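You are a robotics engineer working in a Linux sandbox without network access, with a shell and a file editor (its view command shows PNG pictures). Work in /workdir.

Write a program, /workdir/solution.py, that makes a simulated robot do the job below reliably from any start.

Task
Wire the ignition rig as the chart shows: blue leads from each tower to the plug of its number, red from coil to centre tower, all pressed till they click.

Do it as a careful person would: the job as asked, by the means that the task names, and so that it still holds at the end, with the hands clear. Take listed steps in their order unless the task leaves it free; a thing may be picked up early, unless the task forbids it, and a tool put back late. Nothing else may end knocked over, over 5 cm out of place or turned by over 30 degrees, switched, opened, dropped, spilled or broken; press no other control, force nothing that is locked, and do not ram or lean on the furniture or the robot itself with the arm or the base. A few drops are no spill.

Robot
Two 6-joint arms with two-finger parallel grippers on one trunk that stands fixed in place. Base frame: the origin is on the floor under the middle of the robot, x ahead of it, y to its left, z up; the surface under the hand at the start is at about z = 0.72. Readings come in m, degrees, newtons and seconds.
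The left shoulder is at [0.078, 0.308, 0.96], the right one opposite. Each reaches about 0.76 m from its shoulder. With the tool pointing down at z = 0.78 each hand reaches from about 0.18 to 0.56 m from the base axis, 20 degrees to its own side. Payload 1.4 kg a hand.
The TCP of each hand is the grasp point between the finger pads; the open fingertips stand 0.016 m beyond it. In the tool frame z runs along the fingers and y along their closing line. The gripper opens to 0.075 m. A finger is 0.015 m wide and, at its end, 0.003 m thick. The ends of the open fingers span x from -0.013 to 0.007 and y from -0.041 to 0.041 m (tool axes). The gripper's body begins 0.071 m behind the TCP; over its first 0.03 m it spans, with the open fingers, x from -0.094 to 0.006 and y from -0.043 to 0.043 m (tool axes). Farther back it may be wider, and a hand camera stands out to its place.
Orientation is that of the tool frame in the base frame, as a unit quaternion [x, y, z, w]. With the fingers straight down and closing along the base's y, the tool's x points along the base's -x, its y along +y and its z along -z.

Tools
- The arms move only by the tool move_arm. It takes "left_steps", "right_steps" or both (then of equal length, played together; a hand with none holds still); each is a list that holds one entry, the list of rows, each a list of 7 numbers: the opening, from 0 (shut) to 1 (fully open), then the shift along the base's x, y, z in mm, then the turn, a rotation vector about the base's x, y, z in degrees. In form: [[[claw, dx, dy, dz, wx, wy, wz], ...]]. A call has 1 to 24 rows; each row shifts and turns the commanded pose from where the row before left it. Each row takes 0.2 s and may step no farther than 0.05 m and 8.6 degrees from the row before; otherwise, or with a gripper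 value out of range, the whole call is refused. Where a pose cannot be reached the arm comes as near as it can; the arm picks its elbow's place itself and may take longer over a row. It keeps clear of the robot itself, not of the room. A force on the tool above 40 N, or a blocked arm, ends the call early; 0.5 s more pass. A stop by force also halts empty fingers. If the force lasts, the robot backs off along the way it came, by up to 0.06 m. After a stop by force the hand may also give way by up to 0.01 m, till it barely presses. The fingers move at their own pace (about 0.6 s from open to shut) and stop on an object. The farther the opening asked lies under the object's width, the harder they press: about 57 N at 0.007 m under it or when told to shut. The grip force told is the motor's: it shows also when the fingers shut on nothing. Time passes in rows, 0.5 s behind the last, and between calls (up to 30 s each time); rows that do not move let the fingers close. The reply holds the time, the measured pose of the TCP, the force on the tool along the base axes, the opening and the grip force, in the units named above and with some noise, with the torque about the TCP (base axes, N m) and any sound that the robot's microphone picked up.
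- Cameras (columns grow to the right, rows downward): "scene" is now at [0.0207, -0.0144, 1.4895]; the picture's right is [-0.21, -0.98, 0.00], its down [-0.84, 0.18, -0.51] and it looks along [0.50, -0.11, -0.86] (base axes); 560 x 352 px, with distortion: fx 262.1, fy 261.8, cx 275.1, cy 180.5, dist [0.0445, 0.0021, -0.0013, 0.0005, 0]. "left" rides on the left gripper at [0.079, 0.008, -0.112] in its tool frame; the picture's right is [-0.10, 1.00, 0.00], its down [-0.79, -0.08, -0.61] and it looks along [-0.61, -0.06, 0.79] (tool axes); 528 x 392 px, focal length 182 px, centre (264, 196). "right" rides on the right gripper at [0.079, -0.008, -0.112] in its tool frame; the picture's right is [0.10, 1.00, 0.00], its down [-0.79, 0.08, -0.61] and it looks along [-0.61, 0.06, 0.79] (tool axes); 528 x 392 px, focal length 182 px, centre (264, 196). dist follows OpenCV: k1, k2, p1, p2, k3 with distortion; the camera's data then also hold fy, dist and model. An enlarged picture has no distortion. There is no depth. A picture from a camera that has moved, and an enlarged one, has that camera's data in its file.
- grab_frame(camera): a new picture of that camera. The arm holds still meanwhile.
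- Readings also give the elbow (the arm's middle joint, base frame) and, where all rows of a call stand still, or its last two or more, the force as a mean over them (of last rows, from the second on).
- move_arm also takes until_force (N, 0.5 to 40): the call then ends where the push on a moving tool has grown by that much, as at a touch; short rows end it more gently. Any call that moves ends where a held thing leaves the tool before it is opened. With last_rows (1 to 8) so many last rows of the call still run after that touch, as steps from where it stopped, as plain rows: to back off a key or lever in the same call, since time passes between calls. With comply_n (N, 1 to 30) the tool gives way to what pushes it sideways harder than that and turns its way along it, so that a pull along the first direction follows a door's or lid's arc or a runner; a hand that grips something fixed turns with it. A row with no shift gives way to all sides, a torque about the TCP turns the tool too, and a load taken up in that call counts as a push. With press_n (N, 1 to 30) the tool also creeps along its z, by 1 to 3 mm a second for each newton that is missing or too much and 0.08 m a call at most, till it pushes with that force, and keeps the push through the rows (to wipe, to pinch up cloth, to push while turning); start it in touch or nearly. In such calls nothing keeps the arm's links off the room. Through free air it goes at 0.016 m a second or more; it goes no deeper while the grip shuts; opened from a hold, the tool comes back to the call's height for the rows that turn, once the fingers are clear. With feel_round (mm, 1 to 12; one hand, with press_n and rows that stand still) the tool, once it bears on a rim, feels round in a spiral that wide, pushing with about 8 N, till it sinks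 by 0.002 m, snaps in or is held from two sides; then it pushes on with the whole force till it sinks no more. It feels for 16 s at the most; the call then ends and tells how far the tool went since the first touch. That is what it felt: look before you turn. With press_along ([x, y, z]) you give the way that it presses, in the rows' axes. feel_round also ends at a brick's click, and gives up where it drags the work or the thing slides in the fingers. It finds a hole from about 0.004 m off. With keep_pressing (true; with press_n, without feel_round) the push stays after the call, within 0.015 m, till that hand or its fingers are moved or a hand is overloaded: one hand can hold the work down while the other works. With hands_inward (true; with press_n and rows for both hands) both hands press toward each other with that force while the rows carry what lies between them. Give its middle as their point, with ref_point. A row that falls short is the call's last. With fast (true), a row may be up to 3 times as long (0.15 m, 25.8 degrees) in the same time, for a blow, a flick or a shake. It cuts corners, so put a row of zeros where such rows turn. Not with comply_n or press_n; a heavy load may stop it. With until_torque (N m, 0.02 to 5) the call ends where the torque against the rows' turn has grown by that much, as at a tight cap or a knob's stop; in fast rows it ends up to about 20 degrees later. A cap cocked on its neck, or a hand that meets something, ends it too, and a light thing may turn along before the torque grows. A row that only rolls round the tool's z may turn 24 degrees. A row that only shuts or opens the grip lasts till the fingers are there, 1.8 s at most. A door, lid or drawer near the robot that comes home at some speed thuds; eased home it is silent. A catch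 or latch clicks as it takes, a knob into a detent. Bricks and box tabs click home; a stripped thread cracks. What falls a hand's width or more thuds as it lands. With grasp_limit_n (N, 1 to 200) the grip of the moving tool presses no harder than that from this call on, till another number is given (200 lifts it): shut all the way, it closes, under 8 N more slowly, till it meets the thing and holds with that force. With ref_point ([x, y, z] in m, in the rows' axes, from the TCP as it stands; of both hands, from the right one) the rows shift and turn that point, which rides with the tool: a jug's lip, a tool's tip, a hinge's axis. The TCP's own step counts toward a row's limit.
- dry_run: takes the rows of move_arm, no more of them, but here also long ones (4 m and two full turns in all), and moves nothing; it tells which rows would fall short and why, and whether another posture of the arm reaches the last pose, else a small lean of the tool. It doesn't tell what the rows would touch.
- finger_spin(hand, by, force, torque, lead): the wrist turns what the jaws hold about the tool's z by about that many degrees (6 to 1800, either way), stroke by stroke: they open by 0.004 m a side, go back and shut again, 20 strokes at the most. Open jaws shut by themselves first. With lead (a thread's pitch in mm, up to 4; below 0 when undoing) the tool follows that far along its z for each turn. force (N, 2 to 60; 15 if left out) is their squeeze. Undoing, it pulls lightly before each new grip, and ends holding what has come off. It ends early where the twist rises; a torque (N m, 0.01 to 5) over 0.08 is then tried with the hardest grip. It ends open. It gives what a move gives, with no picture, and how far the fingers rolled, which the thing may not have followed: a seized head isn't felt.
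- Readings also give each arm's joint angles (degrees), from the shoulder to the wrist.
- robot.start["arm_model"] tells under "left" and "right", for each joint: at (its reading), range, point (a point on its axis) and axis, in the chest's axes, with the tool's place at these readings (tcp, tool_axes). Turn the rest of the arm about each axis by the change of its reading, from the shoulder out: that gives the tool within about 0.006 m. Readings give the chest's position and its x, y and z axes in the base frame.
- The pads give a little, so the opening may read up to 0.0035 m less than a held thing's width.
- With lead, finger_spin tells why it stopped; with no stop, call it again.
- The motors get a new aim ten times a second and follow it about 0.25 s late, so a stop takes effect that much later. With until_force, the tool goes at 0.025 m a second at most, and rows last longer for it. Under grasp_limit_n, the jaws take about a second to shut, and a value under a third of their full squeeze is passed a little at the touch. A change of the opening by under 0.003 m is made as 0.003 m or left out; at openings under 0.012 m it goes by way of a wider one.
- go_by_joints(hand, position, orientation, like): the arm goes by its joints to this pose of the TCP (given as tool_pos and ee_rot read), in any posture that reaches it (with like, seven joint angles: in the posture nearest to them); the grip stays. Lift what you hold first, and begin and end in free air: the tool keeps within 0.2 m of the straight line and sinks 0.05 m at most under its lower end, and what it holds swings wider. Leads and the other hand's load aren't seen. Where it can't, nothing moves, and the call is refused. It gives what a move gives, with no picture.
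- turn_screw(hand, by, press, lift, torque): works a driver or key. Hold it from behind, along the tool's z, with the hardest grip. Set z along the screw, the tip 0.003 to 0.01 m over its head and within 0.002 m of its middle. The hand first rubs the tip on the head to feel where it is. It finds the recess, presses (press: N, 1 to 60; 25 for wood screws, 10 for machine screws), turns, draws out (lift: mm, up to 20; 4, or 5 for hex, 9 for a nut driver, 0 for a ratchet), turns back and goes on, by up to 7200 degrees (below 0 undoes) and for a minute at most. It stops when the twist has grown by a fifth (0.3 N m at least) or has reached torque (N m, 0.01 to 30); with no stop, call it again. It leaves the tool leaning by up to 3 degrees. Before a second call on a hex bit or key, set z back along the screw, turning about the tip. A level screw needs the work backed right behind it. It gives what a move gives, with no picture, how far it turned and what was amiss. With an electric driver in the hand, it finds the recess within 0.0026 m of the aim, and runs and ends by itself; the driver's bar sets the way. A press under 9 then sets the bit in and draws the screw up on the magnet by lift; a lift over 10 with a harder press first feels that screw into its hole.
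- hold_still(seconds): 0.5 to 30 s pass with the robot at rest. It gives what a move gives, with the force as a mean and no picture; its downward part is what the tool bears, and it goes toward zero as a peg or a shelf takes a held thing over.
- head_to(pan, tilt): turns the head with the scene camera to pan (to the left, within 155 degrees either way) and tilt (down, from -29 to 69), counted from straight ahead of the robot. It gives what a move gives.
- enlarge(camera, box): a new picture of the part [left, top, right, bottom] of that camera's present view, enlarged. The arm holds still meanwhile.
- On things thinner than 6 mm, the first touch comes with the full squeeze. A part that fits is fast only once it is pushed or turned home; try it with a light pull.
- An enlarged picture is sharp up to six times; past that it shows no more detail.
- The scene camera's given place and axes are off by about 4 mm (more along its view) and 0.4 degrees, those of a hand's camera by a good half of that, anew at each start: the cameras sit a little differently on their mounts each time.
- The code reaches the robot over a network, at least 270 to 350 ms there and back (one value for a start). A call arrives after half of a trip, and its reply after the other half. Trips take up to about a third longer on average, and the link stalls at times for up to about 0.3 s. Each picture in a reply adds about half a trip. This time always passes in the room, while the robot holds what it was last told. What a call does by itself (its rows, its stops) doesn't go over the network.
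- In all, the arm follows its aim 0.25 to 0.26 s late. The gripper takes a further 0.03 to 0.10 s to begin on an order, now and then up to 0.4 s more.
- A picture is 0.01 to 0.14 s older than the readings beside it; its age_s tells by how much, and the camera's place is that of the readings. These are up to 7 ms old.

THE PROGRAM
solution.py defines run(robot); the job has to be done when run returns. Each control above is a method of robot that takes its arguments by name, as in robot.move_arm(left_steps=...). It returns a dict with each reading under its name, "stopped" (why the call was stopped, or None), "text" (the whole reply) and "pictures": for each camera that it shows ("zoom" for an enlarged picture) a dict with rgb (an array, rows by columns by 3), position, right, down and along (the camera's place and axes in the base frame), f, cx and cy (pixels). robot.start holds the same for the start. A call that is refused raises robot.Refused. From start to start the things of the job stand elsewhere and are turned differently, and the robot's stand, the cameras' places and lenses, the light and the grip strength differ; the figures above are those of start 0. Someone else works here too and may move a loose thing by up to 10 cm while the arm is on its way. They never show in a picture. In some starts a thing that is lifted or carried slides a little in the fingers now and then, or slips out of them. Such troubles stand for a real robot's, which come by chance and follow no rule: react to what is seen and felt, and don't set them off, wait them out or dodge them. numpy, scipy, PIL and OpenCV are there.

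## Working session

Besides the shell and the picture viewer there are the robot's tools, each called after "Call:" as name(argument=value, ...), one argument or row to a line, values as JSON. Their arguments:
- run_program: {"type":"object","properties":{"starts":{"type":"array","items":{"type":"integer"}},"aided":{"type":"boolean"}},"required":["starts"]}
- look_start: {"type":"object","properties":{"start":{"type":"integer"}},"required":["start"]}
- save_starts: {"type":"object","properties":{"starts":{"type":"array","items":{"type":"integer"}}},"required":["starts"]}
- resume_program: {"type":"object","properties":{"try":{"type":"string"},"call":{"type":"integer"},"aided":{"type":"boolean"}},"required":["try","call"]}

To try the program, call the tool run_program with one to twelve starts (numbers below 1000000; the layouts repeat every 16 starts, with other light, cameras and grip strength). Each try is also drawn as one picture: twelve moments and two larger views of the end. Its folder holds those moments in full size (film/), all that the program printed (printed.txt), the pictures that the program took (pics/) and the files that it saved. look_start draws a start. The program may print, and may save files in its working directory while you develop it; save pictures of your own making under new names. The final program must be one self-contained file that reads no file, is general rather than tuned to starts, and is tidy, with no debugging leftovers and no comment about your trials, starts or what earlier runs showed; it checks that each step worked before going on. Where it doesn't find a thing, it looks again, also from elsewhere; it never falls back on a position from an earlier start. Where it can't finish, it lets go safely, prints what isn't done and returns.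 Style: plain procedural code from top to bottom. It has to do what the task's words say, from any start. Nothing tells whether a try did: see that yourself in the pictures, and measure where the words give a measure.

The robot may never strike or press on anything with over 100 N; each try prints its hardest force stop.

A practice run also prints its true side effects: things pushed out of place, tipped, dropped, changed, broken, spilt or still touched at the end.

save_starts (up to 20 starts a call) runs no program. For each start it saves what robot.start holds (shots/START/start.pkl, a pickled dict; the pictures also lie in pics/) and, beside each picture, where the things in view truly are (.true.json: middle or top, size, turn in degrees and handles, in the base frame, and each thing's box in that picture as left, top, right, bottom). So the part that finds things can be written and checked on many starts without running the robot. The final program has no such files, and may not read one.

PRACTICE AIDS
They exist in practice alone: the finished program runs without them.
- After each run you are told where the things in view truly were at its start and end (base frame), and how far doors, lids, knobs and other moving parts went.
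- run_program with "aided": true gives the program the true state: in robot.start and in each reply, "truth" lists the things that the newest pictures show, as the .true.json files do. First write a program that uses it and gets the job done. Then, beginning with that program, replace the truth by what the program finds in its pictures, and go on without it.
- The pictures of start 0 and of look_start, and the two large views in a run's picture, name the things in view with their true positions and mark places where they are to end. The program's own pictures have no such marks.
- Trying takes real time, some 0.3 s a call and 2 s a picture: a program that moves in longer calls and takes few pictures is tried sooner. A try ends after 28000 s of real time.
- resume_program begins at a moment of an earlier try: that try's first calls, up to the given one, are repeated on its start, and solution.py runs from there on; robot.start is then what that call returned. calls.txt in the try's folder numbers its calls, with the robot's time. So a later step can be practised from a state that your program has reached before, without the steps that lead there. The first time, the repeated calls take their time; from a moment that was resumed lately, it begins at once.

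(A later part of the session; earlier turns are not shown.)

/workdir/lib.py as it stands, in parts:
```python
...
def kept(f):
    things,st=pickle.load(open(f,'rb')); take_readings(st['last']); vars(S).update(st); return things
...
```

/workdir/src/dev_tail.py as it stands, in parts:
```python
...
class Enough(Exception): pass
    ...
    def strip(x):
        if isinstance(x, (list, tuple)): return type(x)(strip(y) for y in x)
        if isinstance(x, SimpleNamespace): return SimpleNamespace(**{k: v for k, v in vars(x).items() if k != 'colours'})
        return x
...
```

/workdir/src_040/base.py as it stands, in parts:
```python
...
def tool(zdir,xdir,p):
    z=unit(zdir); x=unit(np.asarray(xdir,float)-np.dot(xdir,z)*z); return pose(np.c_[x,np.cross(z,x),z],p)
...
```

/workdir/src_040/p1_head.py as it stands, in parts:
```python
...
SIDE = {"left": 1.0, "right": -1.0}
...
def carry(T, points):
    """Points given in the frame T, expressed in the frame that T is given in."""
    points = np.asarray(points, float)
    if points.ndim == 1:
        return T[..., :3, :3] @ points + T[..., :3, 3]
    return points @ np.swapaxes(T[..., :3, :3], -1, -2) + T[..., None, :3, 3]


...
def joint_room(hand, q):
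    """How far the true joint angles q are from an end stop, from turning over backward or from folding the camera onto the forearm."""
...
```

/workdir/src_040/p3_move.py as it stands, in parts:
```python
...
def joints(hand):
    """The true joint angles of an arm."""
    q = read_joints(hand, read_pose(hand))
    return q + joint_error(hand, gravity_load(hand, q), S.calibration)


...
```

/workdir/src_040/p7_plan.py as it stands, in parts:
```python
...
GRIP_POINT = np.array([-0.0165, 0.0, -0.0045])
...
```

```bash
cd /workdir && cat src/p1_head.py
```

```text
"""Wire the ignition rig: six blue leads from tower to plug, the red one from coil to centre tower.

For each lead one hand lifts it off the bench by its cable. The other hand takes a dangling boot
along its pin, the first hand then takes the second boot likewise, and each hand presses its boot
into its socket. Lengths are in metres and angles in radians unless said otherwise.
"""
from itertools import combinations, permutations
from types import SimpleNamespace

import cv2
import numpy as np
from scipy import ndimage
from scipy.optimize import least_squares
from scipy.spatial import cKDTree
from scipy.spatial.transform import Rotation

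cv2.setNumThreads(1)

# ---------------------------------------------------------------- the robot

SIDE = {"left": 1.0, "right": -1.0}
OTHER = {"left": "right", "right": "left"}
JOINT_LOW = np.radians([-100, -88, 22, -88, 2, -118])
JOINT_HIGH = np.radians([100, 118, 170, 88, 178, 118])
TCP_FROM_WRIST = np.array([0.044, 0.0, 0.1663])
FULL_OPENING = 0.075
UP = np.array([0.0, 0.0, 1.0])
# Balls that wrap a finger: x, y (outward from its pad), z, radius.
FINGER_BALLS = np.array([
    [0.001, 0.0015, 0.0125, 0.0037], [-0.004, 0.0015, 0.0125, 0.0037],
    [0.001, 0.003, 0.004, 0.005], [-0.008, 0.003, 0.004, 0.005],
    [0.000, 0.004, -0.007, 0.007], [-0.013, 0.004, -0.007, 0.007],
    [-0.002, 0.006, -0.021, 0.009], [-0.020, 0.006, -0.021, 0.009],
    [-0.005, 0.009, -0.038, 0.012], [-0.033, 0.009, -0.038, 0.012],
    [-0.008, 0.012, -0.058, 0.015], [-0.041, 0.012, -0.058, 0.015], [-0.074, 0.012, -0.062, 0.015]])
# Balls that wrap the gripper's body, its motors, the camera and its bracket (tool frame).
HAND_BALLS = np.array(
    [[x, y, -0.085, 0.018] for x in (-0.009, -0.044, -0.079) for y in (-0.028, 0.0, 0.028)]
    + [[-0.044, 0.0, z, 0.034] for z in (-0.115, -0.145, -0.175)]
    + [[0.088, 0.0, -0.123, 0.021], [0.052, 0.0, -0.126, 0.013], [0.018, 0.0, -0.126, 0.013]])

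# ---------------------------------------------------------------- the bench, in the rig's frame
# The origin is on the floor under the cap's middle and x points at the coil.

TABLE_Z = 0.72
SOCKETS = {"centre tower": (0.0, 0.0, 0.845), "coil": (0.118, 0.0, 0.833)}
for _place, _number in enumerate((1, 4, 2, 5, 3, 6)):  # the firing order, clockwise
    _angle = np.radians(-30 - 60 * _place)
    SOCKETS["tower %d" % _number] = (0.042 * np.cos(_angle), 0.042 * np.sin(_angle), 0.825)
    SOCKETS["plug %d" % _number] = (0.075 - 0.075 * ((_number - 1) % 3), -0.12 if _number < 4 else 0.12, 0.789)
SOCKETS = {name: np.array(place) for name, place in SOCKETS.items()}
COLOURS = ("blue", "red")
# The leads whose cables stay on one side come first, and those that cross the rig last.
JOBS = [(("coil", "centre tower"), "red") if n == 0 else (("tower %d" % n, "plug %d" % n), "blue") for n in (1, 2, 5, 6, 0, 3, 4)]
RACK_HOLES = np.array([[x, y, 0.742] for x in (-0.109, 0.211)
                       for y in (0.301, 0.263, 0.225, 0.187, -0.187, -0.225, -0.263)])
LANDMARKS = np.vstack([list(SOCKETS.values()), RACK_HOLES])
TABLE = (-0.167, 0.55, -0.335, 1.3)
# Boxes (x from, x to, y from, y to, top) and upright cylinders (x, y, radius, top).
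BOXES = np.array([
    TABLE + (TABLE_Z,), (-0.12, 0.152, -0.15, 0.15, 0.728),
    (-0.112, 0.098, 0.098, 0.142, 0.762), (-0.112, 0.098, -0.142, -0.098, 0.762),
    (-0.122, -0.096, 0.171, 0.317, 0.742), (0.198, 0.224, 0.171, 0.317, 0.742),
    (-0.122, -0.096, -0.279, -0.171, 0.742), (0.198, 0.224, -0.279, -0.171, 0.742),
    (-0.092, -0.05, -0.02, 0.02, 0.765),
    (-0.12, 0.18, 0.355, 0.48, 0.725), (-0.11, 0.17, 0.37, 0.47, 0.76),
    (-0.14, 0.18, 0.5, 1.3, 0.85), (0.19, 0.55, 0.45, 1.3, 0.93), (0.27, 0.55, 0.47, 1.3, 1.1)])
CYLINDERS = np.array([(0.0, 0.0, 0.06, 0.798), (0.0, 0.0, 0.045, 0.806), (0.118, 0.0, 0.027, 0.812)]
                     + [(x, y, 0.0095, z) for x, y, z in SOCKETS.values()])
CHART_LEAN = 0.22
CHART_HEIGHT = 0.34

S = SimpleNamespace()  # all that the program knows about the present run


# ---------------------------------------------------------------- geometry

def unit(v):
    v = np.asarray(v, float)
    return v / np.maximum(np.linalg.norm(v, axis=-1, keepdims=True), 1e-12)


def norm(v):
    return np.linalg.norm(v, axis=-1)


def dot(a, b):
    return (np.asarray(a) * b).sum(-1)


def turn(axis, angle):
    """Rotation matrices about the coordinate axis 0, 1 or 2."""
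    angle = np.asarray(angle, float)
    i, j = (axis + 1) % 3, (axis + 2) % 3
    R = np.zeros(angle.shape + (3, 3))
    R[..., axis, axis] = 1
    R[..., i, i] = R[..., j, j] = np.cos(angle)
    R[..., j, i] = np.sin(angle)
    R[..., i, j] = -R[..., j, i]
    return R


def rotation(vector):
    return Rotation.from_rotvec(vector).as_matrix()


def rotvec(R):
    return Rotation.from_matrix(R).as_rotvec()


def pose(R, p):
    R, p = np.asarray(R, float), np.asarray(p, float)
    T = np.zeros(np.broadcast_shapes(R.shape[:-2], p.shape[:-1]) + (4, 4))
    T[..., :3, :3], T[..., :3, 3], T[..., 3, 3] = R, p, 1
    return T


def frame(z, x, p):
    """Pose at p with the given z axis and with its x axis as near to x as can be."""
    z = unit(z)
    x = unit(x - dot(x, z)[..., None] * z)
    x, z = np.broadcast_arrays(x, z)
    return pose(np.stack([x, np.cross(z, x), z], -1), p)


def inverse(T):
    R = np.swapaxes(T[..., :3, :3], -1, -2)
    return pose(R, -(R @ T[..., :3, 3:])[..., 0])


def carry(T, points):
    """Points given in the frame T, expressed in the frame that T is given in."""
    points = np.asarray(points, float)
    if points.ndim == 1:
        return T[..., :3, :3] @ points + T[..., :3, 3]
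    return points @ np.swapaxes(T[..., :3, :3], -1, -2) + T[..., None, :3, 3]


def shifted(T, shift):
    return pose(T[..., :3, :3], T[..., :3, 3] + shift)


def nudge(six):
    return pose(rotation(six[3:]), six[:3])


def heading(angle):
    return np.stack([np.cos(angle), np.sin(angle), np.zeros_like(angle)], -1)


def arm_chain(hand, q):
    """Tool pose, and the places of shoulder, elbow, wrist and wrist motor, for joint angles q."""
    s = SIDE[hand]
    R = turn(2, -s * q[..., 0])
    shoulder = np.array([0.06, 0.3 * s, 0.96]) + R @ [0.02, 0, 0]
    R = R @ turn(1, q[..., 1])
    elbow = shoulder + R @ [0, 0, 0.264]
    R = R @ turn(1, q[..., 2] - np.pi / 2)
    wrist = elbow + R @ [0.245, 0, 0.06]
    R = R @ turn(1, q[..., 3])
    centre = wrist + R @ [0.074, 0, 0]
    motor = centre + R @ [0, 0, 0.05]
    R = R @ turn(2, s * (q[..., 4] - np.pi / 2)) @ turn(0, -s * q[..., 5]) @ turn(1, np.pi / 2)
    return pose(R, centre + R @ TCP_FROM_WRIST), shoulder, elbow, wrist, motor


def forward(hand, q):
    return arm_chain(hand, q)[0]


def gravity_load(hand, q):
    """Rough torques (N m) that the arm's own weight puts on its joints."""
    T, _, elbow, wrist, motor = arm_chain(hand, q[..., None, :] + 1e-4 * np.eye(7, 6))
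    energy = 9.8 * (1.25 * elbow + 0.7 * wrist + 0.35 * motor + carry(T, [-0.024, 0, -0.12]))[..., 2]
    return (energy[..., 6:] - energy[..., :6]) / 1e-4


def joints_for(hand, T):
    """Joint angles that put the tool at T; NaN where it is out of reach."""
    s = SIDE[hand]
    R = T[..., :3, :3]
    w = T[..., :3, 3] - R @ TCP_FROM_WRIST - [0.06, 0.3 * s, 0.96]
    bearing = np.arctan2(w[..., 1], w[..., 0])
    M = turn(2, -bearing) @ R @ turn(1, -np.pi / 2)
    yaw = np.arcsin(np.clip(M[..., 1, 0], -1, 1))
    pitch = np.arctan2(-M[..., 2, 0], M[..., 0, 0])
    roll = np.arctan2(-M[..., 1, 2], M[..., 1, 1])
    out = np.hypot(w[..., 0], w[..., 1]) - 0.02 - 0.074 * np.cos(pitch)
    up = w[..., 2] + 0.074 * np.sin(pitch)
    upper, fore = 0.264, np.hypot(0.245, 0.06)
    c = (out ** 2 + up ** 2 - upper ** 2 - fore ** 2) / (2 * upper * fore)
    bend = np.arccos(np.where(np.abs(c) <= 1, c, np.nan))
    q2 = np.arctan2(out, up) - np.arctan2(fore * np.sin(bend), upper + fore * np.cos(bend))
    q3 = bend + np.arctan2(0.06, 0.245)
    return np.stack([-s * bearing, q2, q3, pitch - q2 - q3 + np.pi / 2, np.pi / 2 + s * yaw, -s * roll], -1)


def joint_room(hand, q):
    """How far the true joint angles q are from an end stop, from turning over backward or from folding the camera onto the forearm."""
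    read = q - S.calibration[OFFSETS[hand]]
    slope = read[..., 1] + read[..., 2]
    ahead = 0.264 * np.sin(read[..., 1]) + 0.245 * np.sin(slope) - 0.06 * np.cos(slope) + 0.074 * np.sin(slope + read[..., 3])
    unfolded = np.arccos(np.cos(q[..., 4]) * np.sin(q[..., 5])) - 0.34
    return np.nan_to_num(np.min([np.minimum(read - JOINT_LOW, JOINT_HIGH - read).min(-1), 4 * (ahead - 0.06), unfolded], 0), nan=-9.0)


# ---------------------------------------------------------------- clearances

def hand_balls(opening):
    finger = FINGER_BALLS + [0, opening / 2, 0, 0]
    return np.vstack([finger, finger * [1, -1, 1, 1], HAND_BALLS])


def arm_balls(hand, q, opening):
    """Centres and radii of balls that wrap hand and arm; the fingers come first."""
    T, shoulder, elbow, wrist, motor = arm_chain(hand, q)
    balls = hand_balls(opening)
    links = [motor, wrist] + [elbow + t * (wrist - elbow) for t in (0.75, 0.5, 0.25, 0.0)]
    links += [shoulder + t * (elbow - shoulder) for t in (0.7, 0.4)]
    centres = np.concatenate([carry(T, balls[:, :3]), np.stack(links, -2)], -2)
    return centres, np.r_[balls[:, 3], 0.042, 0.048, 0.045, 0.045, 0.05, 0.06, 0.05, 0.05]


def body_balls(hand, q):
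    """The balls of an arm without those of its fingers."""
    centres, radii = arm_balls(hand, q, 0.0)
    return centres[..., 2 * len(FINGER_BALLS):, :], radii[2 * len(FINGER_BALLS):]


def box_distance(dx, dy, dz):
    outside = np.sqrt(np.maximum(dx, 0) ** 2 + np.maximum(dy, 0) ** 2 + np.maximum(dz, 0) ** 2)
    return outside + np.minimum(np.maximum(np.maximum(dx, dy), dz), 0)


def bench_distance(points):
    """Signed distance from base-frame points to the bench and all that stands on it."""
    x, y, z = np.moveaxis(to_rig(points).astype(np.float32), -1, 0)
    d = np.full(x.shape, 1.0, np.float32)
    for x0, x1, y0, y1, top in BOXES.astype(np.float32):
        d = np.minimum(d, box_distance(np.maximum(x0 - x, x - x1), np.maximum(y0 - y, y - y1), z - top))
    near = (np.abs(x - 0.02) < 0.22) & (np.abs(y) < 0.22) & (z < 0.96)
    xn, yn, zn = x[near][:, None], y[near][:, None], z[near][:, None]
    posts = np.vstack([CYLINDERS] + [np.r_[SOCKETS[name][:2], 0.009, SOCKETS[name][2] + 0.025] for name in S.plugged])
    radial = np.hypot(xn - posts[:, 0], yn - posts[:, 1]) - posts[:, 2]
    d[near] = np.minimum(d[near], box_distance(radial, -1.0, zn - posts[:, 3]).min(-1))
    cx, cy, yaw, half = S.chart
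    ahead = (x - cx) * np.cos(yaw) + (y - cy) * np.sin(yaw)
    aside = (y - cy) * np.cos(yaw) - (x - cx) * np.sin(yaw)
    front = (z - TABLE_Z) * np.sin(CHART_LEAN) - ahead * np.cos(CHART_LEAN)
    return np.minimum(d, box_distance(front, np.abs(aside) - half, z - TABLE_Z - CHART_HEIGHT))


def trunk_distance(points):
    """Signed distance to the plate that carries the arms and to the camera's mast."""
    x, y, z = np.moveaxis(points, -1, 0)
    plate = box_distance(np.abs(x - 0.035) - 0.12, np.abs(y) - 0.41, np.abs(z - 0.86) - 0.04)
    return np.minimum(plate, np.hypot(x + 0.03, y) - 0.08)


def room_gaps(hand, q, opening):
    """Gap between each ball of the arm and the fixed things."""
    centres, radii = arm_balls(hand, q, opening)
    d = np.minimum(bench_distance(centres), trunk_distance(centres)) - radii
    d[..., -2:] = np.maximum(d[..., -2:], 0.05)
    own = norm(centres[..., :-8, None, :] - centres[..., None, -2:, :]).min(-1) - radii[:-8] - 0.045
    d[..., :-8] = np.minimum(d[..., :-8], own)
    return d


def arms_gap(hand, q, opening, other_q, other_opening, leeway=0.0):
    """Smallest gap between the two arms, both where they are and where the robot reads them to be.

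    Where the fingers are meant to meet, their tips count as thinner by the leeway.
    """
    gaps = []
    for part in (0, 1):
        a, ra = arm_balls(hand, q - part * S.calibration[OFFSETS[hand]], opening)
        b, rb = arm_balls(OTHER[hand], other_q - part * S.calibration[OFFSETS[OTHER[hand]]], other_opening)
        for radii in (ra, rb):
            radii[:2 * len(FINGER_BALLS)] -= leeway * (1 + 2 * part) * np.tile(1 + FINGER_BALLS[:, 2] / 0.08, 2)
        square = dot(a, a)[..., :, None] + dot(b, b)[..., None, :] - 2 * a @ np.swapaxes(b, -1, -2)
        gaps.append((np.sqrt(np.maximum(square, 0)) - ra[:, None] - rb).min((-1, -2)))
    return np.minimum(*gaps)


def sight_gap(eye, target, centres, radii):
    """By how much the balls miss the line of sight from eye to target."""
    eye, span = np.asarray(eye)[..., None, :], (np.asarray(target) - eye)[..., None, :]
    t = np.clip(dot(centres - eye, span) / dot(span, span), 0, 1)
    return (norm(centres - eye - t[..., None] * span) - radii).min(-1)
```

```bash
cd /workdir && grep -E '^ *(48[0-5]|49[01])\b' runs/041_start86/calls.txt | cut -c1-900; cat src/p3_move.py
```

```text
480 1013.9 s move_arm
481 1014.9 s move_arm
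482 1016.4 s move_arm
483 1017.6 s move_arm
484 1022.1 s move_arm
485 1023.1 s move_arm
490 1025.6 s enlarge
491 1028.5 s move_arm

# ---------------------------------------------------------------- moving

USUAL_REST = np.radians([-40.0, -20.0, 100.0, 60.0, 90.0, 0.0])


def take_readings(reply):
    S.last = reply
    S.read = {hand: pose(Rotation.from_quat(reply[hand + "_ee_rot"]).as_matrix(), reply[hand + "_tool_pos"]) for hand in SIDE}


def call(name, **arguments):
    reply = getattr(S.robot, name)(**arguments)
    if "time_s" in reply:
        take_readings(reply)
    S.clicks += "snap" in str(reply.get("heard"))
    S.pops += "pop" in str(reply.get("heard"))
    return reply


def read_pose(hand):
    return S.read[hand]


def joints(hand):
    """The true joint angles of an arm."""
    q = read_joints(hand, read_pose(hand))
    return q + joint_error(hand, gravity_load(hand, q), S.calibration)


def tool(hand):
    """The true pose of a hand's tool."""
    return forward(hand, joints(hand))


def opening(hand):
    return S.last[hand + "_opening"]


def as_read(hand, q):
    """The tool's pose as the robot reads it at the true joint angles q."""
    return forward(hand, q - joint_error(hand, gravity_load(hand, q - S.calibration[OFFSETS[hand]]), S.calibration))


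def play(paths, origin=None, **options):
    """Send each hand through its list of poses (as read), one to a row. Gives the reason for a stop, or None.

    The rows start from the measured pose, or from origin where the robot is known to aim elsewhere.
    """
    length = max(len(path) for path in paths.values())
    steps = {}
    for hand, path in paths.items():
        poses = np.array([read_pose(hand) if origin is None else origin] + list(path) + [path[-1]] * (length - len(path)))
        shifts = np.diff(poses[:, :3, 3], axis=0) * 1000
        turns = np.degrees(rotvec(poses[1:, :3, :3] @ np.swapaxes(poses[:-1, :3, :3], -1, -2)))
        claw = np.full((length, 1), np.clip(S.claw[hand] / FULL_OPENING, 0, 1))
        steps[hand + "_steps"] = np.hstack([claw, shifts, turns])
    parts = 1 + np.max([np.maximum(norm(rows[:, 1:4]) / 45, norm(rows[:, 4:]) / 8) for rows in steps.values()], 0).astype(int)
    for key, rows in steps.items():
        steps[key] = np.repeat(np.c_[rows[:, 0], rows[:, 1:] / parts[:, None]], parts, 0).round(4).tolist()
    for first in range(0, parts.sum(), 24):
        reply = call("move_arm", **{key: [rows[first:first + 24]] for key, rows in steps.items()}, **options)
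        if reply["stopped"]:
            return reply["stopped"]
    return None


def stay(hand, rows=1, **options):
    return play({hand: [read_pose(hand)] * rows}, **options)


def wait(seconds):
    call("hold_still", seconds=max(0.5, seconds))


def set_grip(hand, width, **options):
    S.claw[hand] = width
    stay(hand, **options)


def eased(count):
    """Fractions of a way for so many rows, slow at both ends."""
    t = np.arange(1, count + 1) / count
    return 0.4 * t + 0.6 * t * t * (3 - 2 * t)


def between(A, B, fractions):
    """Poses on the straight way from A to B."""
    t = np.asarray(fractions)[:, None]
    return pose(rotation(t * rotvec(B[:3, :3] @ A[:3, :3].T)) @ A[:3, :3], A[:3, 3] + t * (B[:3, 3] - A[:3, 3]))


def glide(goals, speed=0.1, **options):
    """Move the tools in straight lines to true poses."""
    ways = {hand: (read_pose(hand), as_read(hand, joints_for(hand, T))) for hand, T in goals.items()}
    if any(np.isnan(B).any() for _, B in ways.values()):
        return "out of reach"
    count = max(max(norm(B[:3, 3] - A[:3, 3]) / (0.2 * speed), norm(rotvec(B[:3, :3] @ A[:3, :3].T)) / min(0.1, 1.2 * speed))
                for A, B in ways.values())
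    return play({hand: between(A, B, eased(int(count) + 1)) for hand, (A, B) in ways.items()}, **options)


def settle(hand, T, point=np.zeros(3), tolerance=0.001, tries=4):
    """Correct the aim until a point of the tool has come to rest where the true pose T has it."""
    goal = as_read(hand, joints_for(hand, T))
    if np.isnan(goal).any():
        return False
    for attempt in range(tries + 1):
        now = read_pose(hand)
        shift, twist = carry(goal, point) - carry(now, point), rotvec(goal[:3, :3] @ now[:3, :3].T)
        if norm(shift) < tolerance and norm(twist) < 0.035:
            return True
        if attempt == tries or norm(shift) > 0.03 or norm(twist) > 0.25:
            return False
        R = rotation(0.5 * twist) @ now[:3, :3]
        if play({hand: [pose(R, carry(now, point) + 0.7 * shift - R @ point)]}):
            return False


def reach_for(hand, q, places, point=np.zeros(3)):
    """The joint angles q with shoulder and elbow changed so that a point of the tool comes to the places."""
    q = q.copy()
    for _ in range(4):
        p = carry(forward(hand, q[:, None] + 1e-4 * np.eye(4, 6) * [1, 1, 1, 0, 0, 0]), point)
        J = (p[:, :3] - p[:, 3:]) / 1e-4
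        q[:, :3] += np.linalg.solve(J @ np.swapaxes(J, 1, 2) + 1e-4 * np.eye(3), J @ (places - p[:, 3])[..., None])[..., 0]
    return q


def way_points(way, step, straight):
    """Configurations of both arms (rows of 2 x 6 angles) on a way through the given ones."""
    pieces = [np.linspace(a, b, int(np.abs(b - a).max() / step) + 2) for a, b in zip(way, way[1:])]
    for piece in pieces if straight else []:
        for k, hand in enumerate(SIDE):
            piece[:, k] = reach_for(hand, piece[:, k], np.linspace(*forward(hand, piece[[0, -1], k])[:, :3, 3], len(piece)))
    return np.concatenate([pieces[0][:1]] + [piece[1:] for piece in pieces])


def strand_gap(hand, q, width):
    """Gap between an arm and the cables that are already plugged."""
    if not len(S.strands):
        return np.ones(q.shape[:-1])
    centres, radii = arm_balls(hand, q, width)
    return (cKDTree(S.strands).query(centres, distance_upper_bound=0.12)[0].clip(max=1) - radii).min(-1)


def way_lack(way, moving, extra):
    """How much room a way of both arms lacks, beyond what its two ends lack."""
    q = way_points(way, 0.07, extra is not None)
    width = {hand: max(opening(hand), S.claw[hand]) for hand in SIDE}
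    gaps = [2.2 * (arms_gap("left", q[:, 0], width["left"], q[:, 1], width["right"]) - 0.03)]
    for k, hand in enumerate(SIDE):
        if hand in moving:
            gaps.append(room_gaps(hand, q[:, k], width[hand]).min(-1) - 0.035)
            gaps.append(strand_gap(hand, q[:, k], width[hand]) - 0.02)
            gaps.append(0.4 * np.minimum(joint_room(hand, q[:, k]), q[:, k, 2] - 0.3) - 0.012)
    if extra:
        gaps += list(extra(dict(zip(SIDE, (q[:, 0], q[:, 1])))))
    gaps, gone = np.array(gaps), np.r_[0, np.cumsum(np.abs(np.diff(q, axis=0)).max((1, 2)))]
    allowed = np.minimum(0, np.minimum(gaps[:, :1] + 0.05 * gone, gaps[:, -1:] + 0.05 * (gone[-1] - gone)))
    lack = np.maximum(allowed - gaps - 0.004, 0)
    return lack.max() + lack.sum(0).mean()


def find_way(start, end, moving, extra):
    """The least lack of room on a way from start to end, and the configurations of both arms on that way."""
    free = np.array([[hand in moving] for hand in SIDE])
    best = trial = (way_lack([start, end], moving, extra), [start, end])
    for attempt in range(600):
        if best[0] <= 0.00002 * max(attempt - 50, 0):
            break
        phase = attempt % 150
        if phase < 35 or len(trial[1]) == 2:
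            spread = 0.1 + 0.014 * min(phase, 35)
            vias = [start + (t + S.random.normal(0, spread / 3, (2, 1))) * (end - start) - [0, spread, spread / 2, 0, 0, 0]
                    + S.random.normal(0, spread, (2, 6)) for t in ((0.5,) if attempt < 14 else (0.25, 0.75))]
        else:
            vias = [q + S.random.normal(0, S.random.uniform(0.05, 0.35), (2, 6)) * (S.random.random((2, 6)) < 0.4) for q in trial[1][1:-1]]
        way = [start] + [np.where(free, np.clip(q, JOINT_LOW + 0.1, JOINT_HIGH - 0.1), start) for q in vias] + [end]
        lack = way_lack(way, moving, extra)
        if lack < trial[0] or phase == 0:
            trial = (lack, way)
        best = min(best, trial, key=lambda found: found[0])
    for _ in range(25 * (len(best[1]) > 2)):  # shorten the detour
        way = np.array(best[1])
        way[1:-1] += S.random.uniform(0, 0.3, (1, 2, 6)) * (np.linspace(start, end, len(way)) - way)[1:-1]
        best = min((way_lack(way, moving, extra), way), best, key=lambda found: found[0])
    say('   way', attempt, round(best[0], 3)) if attempt > 60 else 0
    return best


def travel(goals, speed=0.2, extra=None, most_lack=0.02, **options):
    """Move to true joint angles on a way that keeps clear of things, and back again if something bars it.

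    With a load, extra(q) gives its gaps, and the TCPs go in straight pieces.
    """
    start = np.array([joints(hand) for hand in SIDE])
    end = np.array([goals.get(hand, start[k]) for k, hand in enumerate(SIDE)])
    before, after = (arms_gap("left", left, S.claw["left"], right, S.claw["right"]) for left, right in (start, end))
    lack, way = find_way(start, end, goals, extra) if after >= min(before, 0.003) else (np.inf, None)
    say('   goal refused', before, after) if way is None else 0
    if lack > most_lack:
        S.trail = (np.array([start, start]), list(goals))
        return False
    S.trail = (way_points(way, 0.005, extra is not None), list(goals))
    if run_along(*S.trail, min(speed, 0.07) if lack > 0.004 else speed, **options):
        return all(norm(joints(hand) - q) < 0.3 for hand, q in goals.items())
    S.stops += 1
    retrace()
    return False


def run_along(q, hands, speed, **options):
    """Move the hands through densely spaced configurations. Gives whether they got to the end."""
    poses = {hand: as_read(hand, q[:, k]) for k, hand in enumerate(SIDE) if hand in hands}
    cost = np.max([np.maximum(norm(np.diff(T[:, :3, 3], axis=0)) / (0.2 * min(speed, 0.17)),
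                              norm(rotvec(T[1:, :3, :3] @ np.swapaxes(T[:-1, :3, :3], -1, -2))) / min(0.1, 0.8 * speed))
                   for T in poses.values()], 0)
    cost = np.r_[0, np.cumsum(cost)]
    rows = np.minimum(np.searchsorted(cost, eased(int(cost[-1]) + 2) * cost[-1] - 1e-9), len(q) - 1)
    return not play({hand: T[rows] for hand, T in poses.items()}, **options)


def retrace():
    """Go back along the last way, which frees whatever was caught on it."""
    q, hands = S.trail
    reached = norm(q - [joints(hand) for hand in SIDE]).sum(1).argmin()
    say('retrace', reached, len(q))
    return run_along(q[max(reached, 1)::-1], hands, 0.1)


def draw_to(hand, goal, speed, **options):
    """Bring a hand to about a place, as straight as the arm allows."""
    now = joints(hand)
    q = now + S.random.normal(0, 0.4, (300, 6)) * [0, 0, 0, 1, 0.5, 0.5] - (goal - tool(hand)[:3, 3])[2] * np.array([0, 1.2, 0.3, 0, 0, 0])
    q = reach_for(hand, q, goal + S.random.normal(0, 0.025, (300, 3)))
    cost = (10 * norm(forward(hand, q)[:, :3, 3] - goal) + 0.3 * norm(q - now)
            + 20 * np.maximum(0.15 - np.minimum(joint_room(hand, q), q[:, 2] - 0.35), 0)
            + 50 * np.maximum(0.04 - room_gaps(hand, q, 0.0).min(-1), 0))
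    return travel({hand: q[cost.argmin()]}, speed, lambda q: (), **options)


def choose_rests():
    """For each arm a high posture that leaves the scene camera a free view of the bench."""
    bench = carry(rig_pose(), [[x, y, 0.73] for x in (-0.14, 0.05, 0.3) for y in np.arange(-0.33, 0.4, 0.06)])
    for hand in SIDE:
        q = np.clip(USUAL_REST + S.random.normal(0, 0.3, (400, 6)) * [1.3, 0.6, 1, 1, 0.5, 0], JOINT_LOW + 0.15, JOINT_HIGH - 0.15)
        q = q[(room_gaps(hand, q, FULL_OPENING).min(-1) > 0.045) & (q[:, 1] > -0.65)]
        centres, radii = arm_balls(hand, q, FULL_OPENING)
        gap = sight_gap(camera_now("scene")[:3, 3], bench, centres[:, None], radii).min(-1)
        S.rest[hand] = q[(np.minimum(gap, 0.02) - 0.02 * norm(q - USUAL_REST)).argmax()]


def rest(*hands):
    """Bring hands to their rests; one that finds no way there first rises as far as it can."""
    for hand in hands:
        for most_lack in (0.012, 0.02, 0.03):
            if norm(joints(hand) - S.rest[hand]) < 0.1 or travel({hand: S.rest[hand]}, most_lack=most_lack):
                break
            say('no rest', hand, most_lack)
            draw_to(hand, tool(hand)[:3, 3] + 0.12 * UP, 0.07)


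def begin(robot):
    S.robot = robot
    take_readings(robot.start)
    S.random = np.random.default_rng(0)
    S.calibration = np.zeros(len(CALIBRATION_SPREAD))
    S.calibration[0] = 0.5
    S.covariance = np.diag(CALIBRATION_SPREAD ** 2)
    S.claw = {hand: FULL_OPENING for hand in SIDE}
    S.rest = {hand: USUAL_REST for hand in SIDE}
    S.hand_view = make_view("left", robot.start["pictures"]["left"])
    S.chart = (0.23, 0.0, 0.0, 0.3)
    S.plugged = {}
    S.held = {}
    S.plans = {}
    S.clicks = S.pops = S.stops = S.tangles = 0
    S.missed, S.unclicked = [], []
    S.strands = S.loose = S.seen_before = S.in_the_way = np.zeros((0, 3))
```

```bash
cd /workdir && cat lib.py | head -40; ls runs/041_start86 | grep -E 'keep_04[789]'
```

```text
import pickle,glob,json,sys,time,os
for _f in sorted(glob.glob('/workdir/src/p[1-9]_*.py')): exec(compile(open(_f).read(),_f,'exec'))
np.set_printoptions(precision=4,suppress=True,linewidth=200)
def state(path):
    d,more=pickle.load(open(glob.glob('/workdir/runs/'+path+'*.pkl')[0],'rb')); take_readings(d['last']); vars(S).update(d); return more
def pic(f,cam):
    f=glob.glob('/workdir/runs/'+f+'*.png')[0]
    c=json.load(open(f[:-4]+'.json')); c['rgb']=cv2.imread(f)[...,::-1].copy(); return make_view(cam,c)
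def draw_boot(view,T,k=2,half=0.04,size=400,im=None):
    pts,nr,sh=boot_outline(unit(T[:3,3]-view.T[:3,3])@T[:3,:3])
    c=project(view,T[:3,3]); k=size/(2*half*view.f/depth(view,T[:3,3]))
    M=np.array([[k,0,size/2-k*c[0]],[0,k,size/2-k*c[1]]])
    im=cv2.warpAffine(view.rgb,M,(size,size),flags=cv2.INTER_CUBIC)
    im=(255*(im/255.)**0.7).astype(np.uint8)
    for p,cl in zip(project(view,carry(T,pts[sh])),OUTLINE_COLOUR[sh]):
        u=M@np.r_[p,1]; cv2.circle(im,(int(u[0]*8),int(u[1]*8)),9,[(0,255,0),(255,0,255),(255,255,0)][cl],-1,cv2.LINE_AA,3)
    return im
def sheet(ims,cols,out='/workdir/v/a.png',labels=None):
    h=max(i.shape[0] for i in ims); w=max(i.shape[1] for i in ims); rows=-(-len(ims)//cols)
    M=np.zeros((rows*h,cols*w,3),np.uint8)
    for n,i in enumerate(ims):
        i=i.copy()
        if labels: cv2.putText(i,str(labels[n]),(3,14),0,0.45,(255,255,0),1,cv2.LINE_AA)
        M[n//cols*h:n//cols*h+i.shape[0],n%cols*w:n%cols*w+i.shape[1]]=i
    cv2.imwrite(out,M[...,::-1])
PAL=[(255,255,0),(0,255,0),(255,0,255),(0,255,255),(255,128,0),(255,255,255),(128,255,128),(255,128,128),(0,0,0)]
def draw_lines(view,lines):
    im=view.rgb.copy()
    for n,l in enumerate(lines):
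        u=project(view,l); cv2.polylines(im,[(u*8).astype(np.int32)],False,PAL[n%9],1,cv2.LINE_AA,3)
        for e in (0,-1): cv2.circle(im,tuple(u[e].astype(int)),3,PAL[n%9],1)
        cv2.putText(im,'%d'%(len(l)*6-6),tuple(u[len(u)//2].astype(int)+3),0,0.4,PAL[n%9],1,cv2.LINE_AA)
    return im
def F(h): return np.array(S.last[h+"_force"])
def kept(f):
    things,st=pickle.load(open(f,'rb')); take_readings(st['last']); vars(S).update(st); return things
def keep(*a): pass
def say(*a):
    if os.environ.get("SAY"): print(*a)
keep_0471_hand.pkl
keep_0475_hand.pkl
keep_0476_hand.pkl
keep_0486_hand.pkl
keep_0488_hand.pkl
keep_0490_hand.pkl
keep_0492_stop.pkl
keep_0497_hand.pkl
```

```bash
cd /workdir && cat > t140.py <<'E'
from lib import *
for n in ('0476','0486'):
    th=kept('runs/041_start86/keep_%s_hand.pkl'%n)
    print(n, th[1][:3,3], carry(th[1],GRIP_POINT))
    for h in SIDE: print('  ',h,tool(h)[:3,3],np.degrees(joints(h)).round(), joint_room(h,joints(h)).round(2))
print(GRIP_POINT)
E
python3 t140.py; sed -n 1,60p src/p7_plan.py
```

```text
0476 [ 0.3967 -0.1235  1.2348] [ 0.4118 -0.1205  1.2273]
   left [ 0.397  -0.1033  1.2283] [ 48.   2. 102. -12.  99. 103.] 0.27
   right [ 0.3666 -0.1369  1.271 ] [ 30. -12.  69.  54.  95.   3.] 0.53
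0486 [ 0.3813 -0.0913  1.174 ] [ 0.3979 -0.0884  1.1709]
   left [ 0.4012 -0.093   1.2713] [ 48.   1. 101. -19. 102. 110.] 0.16
   right [ 0.3758 -0.1211  1.187 ] [ 29. -17.  93.  53. 104. 107.] 0.17
[-0.0165  0.     -0.0045]


# ---------------------------------------------------------------- planning how the boots go in
# A grip is the tool's pose in the frame of the boot whose tail it holds.

GRIP_POINT = np.array([-0.0165, 0.0, -0.0045])
RELEASE_OPENING = 0.02
STIFFNESS = np.array([300.0, 300.0, 300.0, 11.0, 10.0, 9.0])  # of the joints, N m per radian
HEADINGS = np.radians(np.arange(-180, 180, 10))
LEANS, TILTS = (a.ravel() for a in np.meshgrid(np.radians(np.r_[-160:-60:20, -60:61:10, 80:181:20]), np.radians([-15, 0, 10, 20, 30])))
REGRIP_COST = 4.0
PAD = pose(np.eye(3), [-0.001, 0.0, 0.006])  # where the tail lies between the fingers
GRIPS = (pose(turn(0, LEANS) @ turn(1, -TILTS), GRIP_POINT - np.outer(0.003 * np.abs(TILTS) + 0.0017 * np.abs(np.sin(LEANS)), [1, 0, 0]))
         @ inverse(PAD))


def seated(name, angle):
    """Pose of a boot that is home in a socket, with its tail heading that way."""
    return frame(-UP, -heading(np.asarray(angle, float)), socket_place(name) + BARREL_BASE * UP)


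def yielding(hand, q, point):
    """How far the joints must be aimed beyond q for each newton that a point of the tool is to push along x, y and z."""
    T = forward(hand, q[..., None, :] + 1e-4 * np.eye(7, 6))
    places = dot(T[..., :3, :3], point[..., None, None, :]) + T[..., :3, 3]
    return (places[..., :6, :] - places[..., 6:, :]) / 1e-4 / STIFFNESS[:, None]


def pressing_costs(hand, T, point, width):
    """How awkward it is for a hand to press down with a point of its tool at the poses T."""
    q, point = joints_for(hand, T), np.broadcast_to(point, T.shape[:-2] + (3,))
    room = np.minimum(joint_room(hand, q), joint_room(hand, joints_for(hand, shifted(T, 0.04 * UP))))
    room = np.minimum(np.minimum(room, joint_room(hand, q - 25 * yielding(hand, q, point)[..., 2]) + 0.05), np.nan_to_num(q[..., 2]) - 0.38)
    good, cost = room > 0.06, np.full(room.shape, 99.0)
    if good.any():
        gaps = room_gaps(hand, q[good], width)
        body, fingers = gaps[:, 2 * len(FINGER_BALLS):].min(1), gaps[:, :2 * len(FINGER_BALLS)].min(1)
        strut = unit(point[good] + TCP_FROM_WRIST + [0, 0, 0.04])
        cost[good] = (12 * np.maximum(0.3 - room[good], 0) ** 2 + 12 * np.maximum(1.05 - q[good][:, 2], 0) ** 2
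                      + 2.5 * (1 + dot(T[good][:, 2, :3], strut))
                      + 100 * np.maximum(0.025 - body, 0) + 250 * np.maximum(0.004 - fingers, 0)
                      + 99 * ((body < 0.006) | (fingers < -0.002))
                      + 25 * np.maximum(0.008 - strand_gap(hand, q[good], width), 0))
    return cost


def seating_costs(hand, name, grips):
    """For each grip and heading of the tail, how awkward it is for the hand to put a boot into a socket."""
    boots = seated(name, HEADINGS)
    slant = np.arccos(unit(PIN_TIP - (grips @ mount(hand))[:, :3, 3])[:, 2:])  # seen from straight above, the boot hides its pin
    return (pressing_costs(hand, boots @ grips[:, None], carry(inverse(grips), PIN_TIP)[:, None], RELEASE_OPENING)
            + 80 * np.maximum(0.6 - slant, 0) ** 2 + 15 * np.maximum(slant - 0.95, 0) ** 2)


def tail_costs(name):
    """For each heading, how near the tail of a boot in a socket comes to the things about it."""
    gap = bench_distance(carry(seated(name, HEADINGS), TAIL_END - np.outer([0, 0.009, 0.018, 0.027], [1, 0, 0]))).min(1)
    return 120 * np.maximum(0.014 - gap, 0) + 30 * (gap < 0.008)
```

```bash
cd /workdir && cat > t141.py <<'E'
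import glob,re,collections
rows=[]
for f in sorted(glob.glob('runs/0[34][0189]_start*/log.txt')):
    if f[5:8] in ('030','031'): continue
    L=open(f).read().split('\n')
    for i,l in enumerate(L):
        if '   turned' in l:
            j=i
            while 'closed' not in L[j]: j-=1
            o=float(L[j].split()[-1])
            k=i
            while 'regrip ' not in L[k]: k-=1
            z=L[k].split()[-1].strip(']')
            m=re.search(r'(\d\.\d+) \[',l)
            res='?'
            n=0
            for x in L[i+1:i+60]:
                if 'closed' in x: n+=1
                if 'regripped' in x: res='ok%d'%n; break
                if 'lay down' in x or 'come away' in x: res='FAIL%d'%n; break
            rows.append((o,float(m.group(1)) if m else -1,z,res,f[5:16]))
rows.sort()
print(len(rows))
for r in rows[:22]: print(r)
print([r for r in rows if not r[3].startswith('ok')])
print(collections.Counter(r[3] for r in rows))
print(collections.Counter(r[0] for r in rows))
E
python3 t141.py
```

```text
173
(0.0048, 0.0045, '-0.1', 'FAIL3', '041_start84')
(0.0051, 0.005, '-0.6', 'ok1', '039_start81')
(0.0053, 0.0, '-0.6', '?', '039_start72')
(0.0053, 0.0053, '-0.6', 'ok1', '038_start68')
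(0.0053, 0.0053, '-0.9', 'ok1', '039_start76')
(0.0054, 0.0054, '-0.6', 'ok1', '039_start72')
(0.0055, 0.0053, '0.3', 'ok1', '040_start87')
(0.0055, 0.0055, '-0.6', 'ok1', '039_start75')
(0.0055, 0.0055, '0.3', 'ok1', '039_start83')
(0.0056, 0.0, '-0.1', 'FAIL0', '041_start88')
(0.0056, 0.0054, '0.3', 'ok1', '040_start92')
(0.0056, 0.0055, '-0.6', '?', '038_start71')
(0.0057, 0.0057, '-0.6', 'ok1', '038_start71')
(0.0058, 0.0058, '-0.6', 'ok1', '041_start84')
(0.0058, 0.0061, '-0.2', 'ok1', '040_start84')
(0.0059, 0.0059, '-0.1', 'ok1', '041_start88')
(0.0059, 0.0059, '-0.2', 'ok1', '038_start62')
(0.0059, 0.0059, '-0.2', 'ok1', '038_start68')
(0.0059, 0.0059, '-0.2', 'ok1', '038_start68')
(0.0059, 0.0059, '-0.2', 'ok1', '040_start86')
(0.0059, 0.0059, '-0.2', 'ok1', '040_start86')
(0.0059, 0.0059, '-0.2', 'ok1', '040_start88')
[(0.0048, 0.0045, '-0.1', 'FAIL3', '041_start84'), (0.0053, 0.0, '-0.6', '?', '039_start72'), (0.0056, 0.0, '-0.1', 'FAIL0', '041_start88'), (0.0056, 0.0055, '-0.6', '?', '038_start71'), (0.006, 0.006, '-0.2', '?', '039_start77'), (0.006, 0.006, '-0.2', 'FAIL3', '040_start91'), (0.006, 0.006, '-0.3', 'FAIL4', '041_start94'), (0.006, 0.006, '-0.6', '?', '038_start70'), (0.0061, 0.0061, '-0.8', '?', '041_start85'), (0.0066, 0.0064, '-0.1', 'FAIL3', '041_start86')]
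Counter({'ok1': 153, '?': 5, 'ok2': 5, 'FAIL3': 3, 'ok4': 3, 'ok3': 2, 'FAIL0': 1, 'FAIL4': 1})
Counter({0.0061: 62, 0.006: 48, 0.0059: 21, 0.0062: 18, 0.0063: 6, 0.0053: 3, 0.0055: 3, 0.0056: 3, 0.0058: 2, 0.0048: 1, 0.0051: 1, 0.0054: 1, 0.0057: 1, 0.0065: 1, 0.0066: 1, 0.0071: 1})
```

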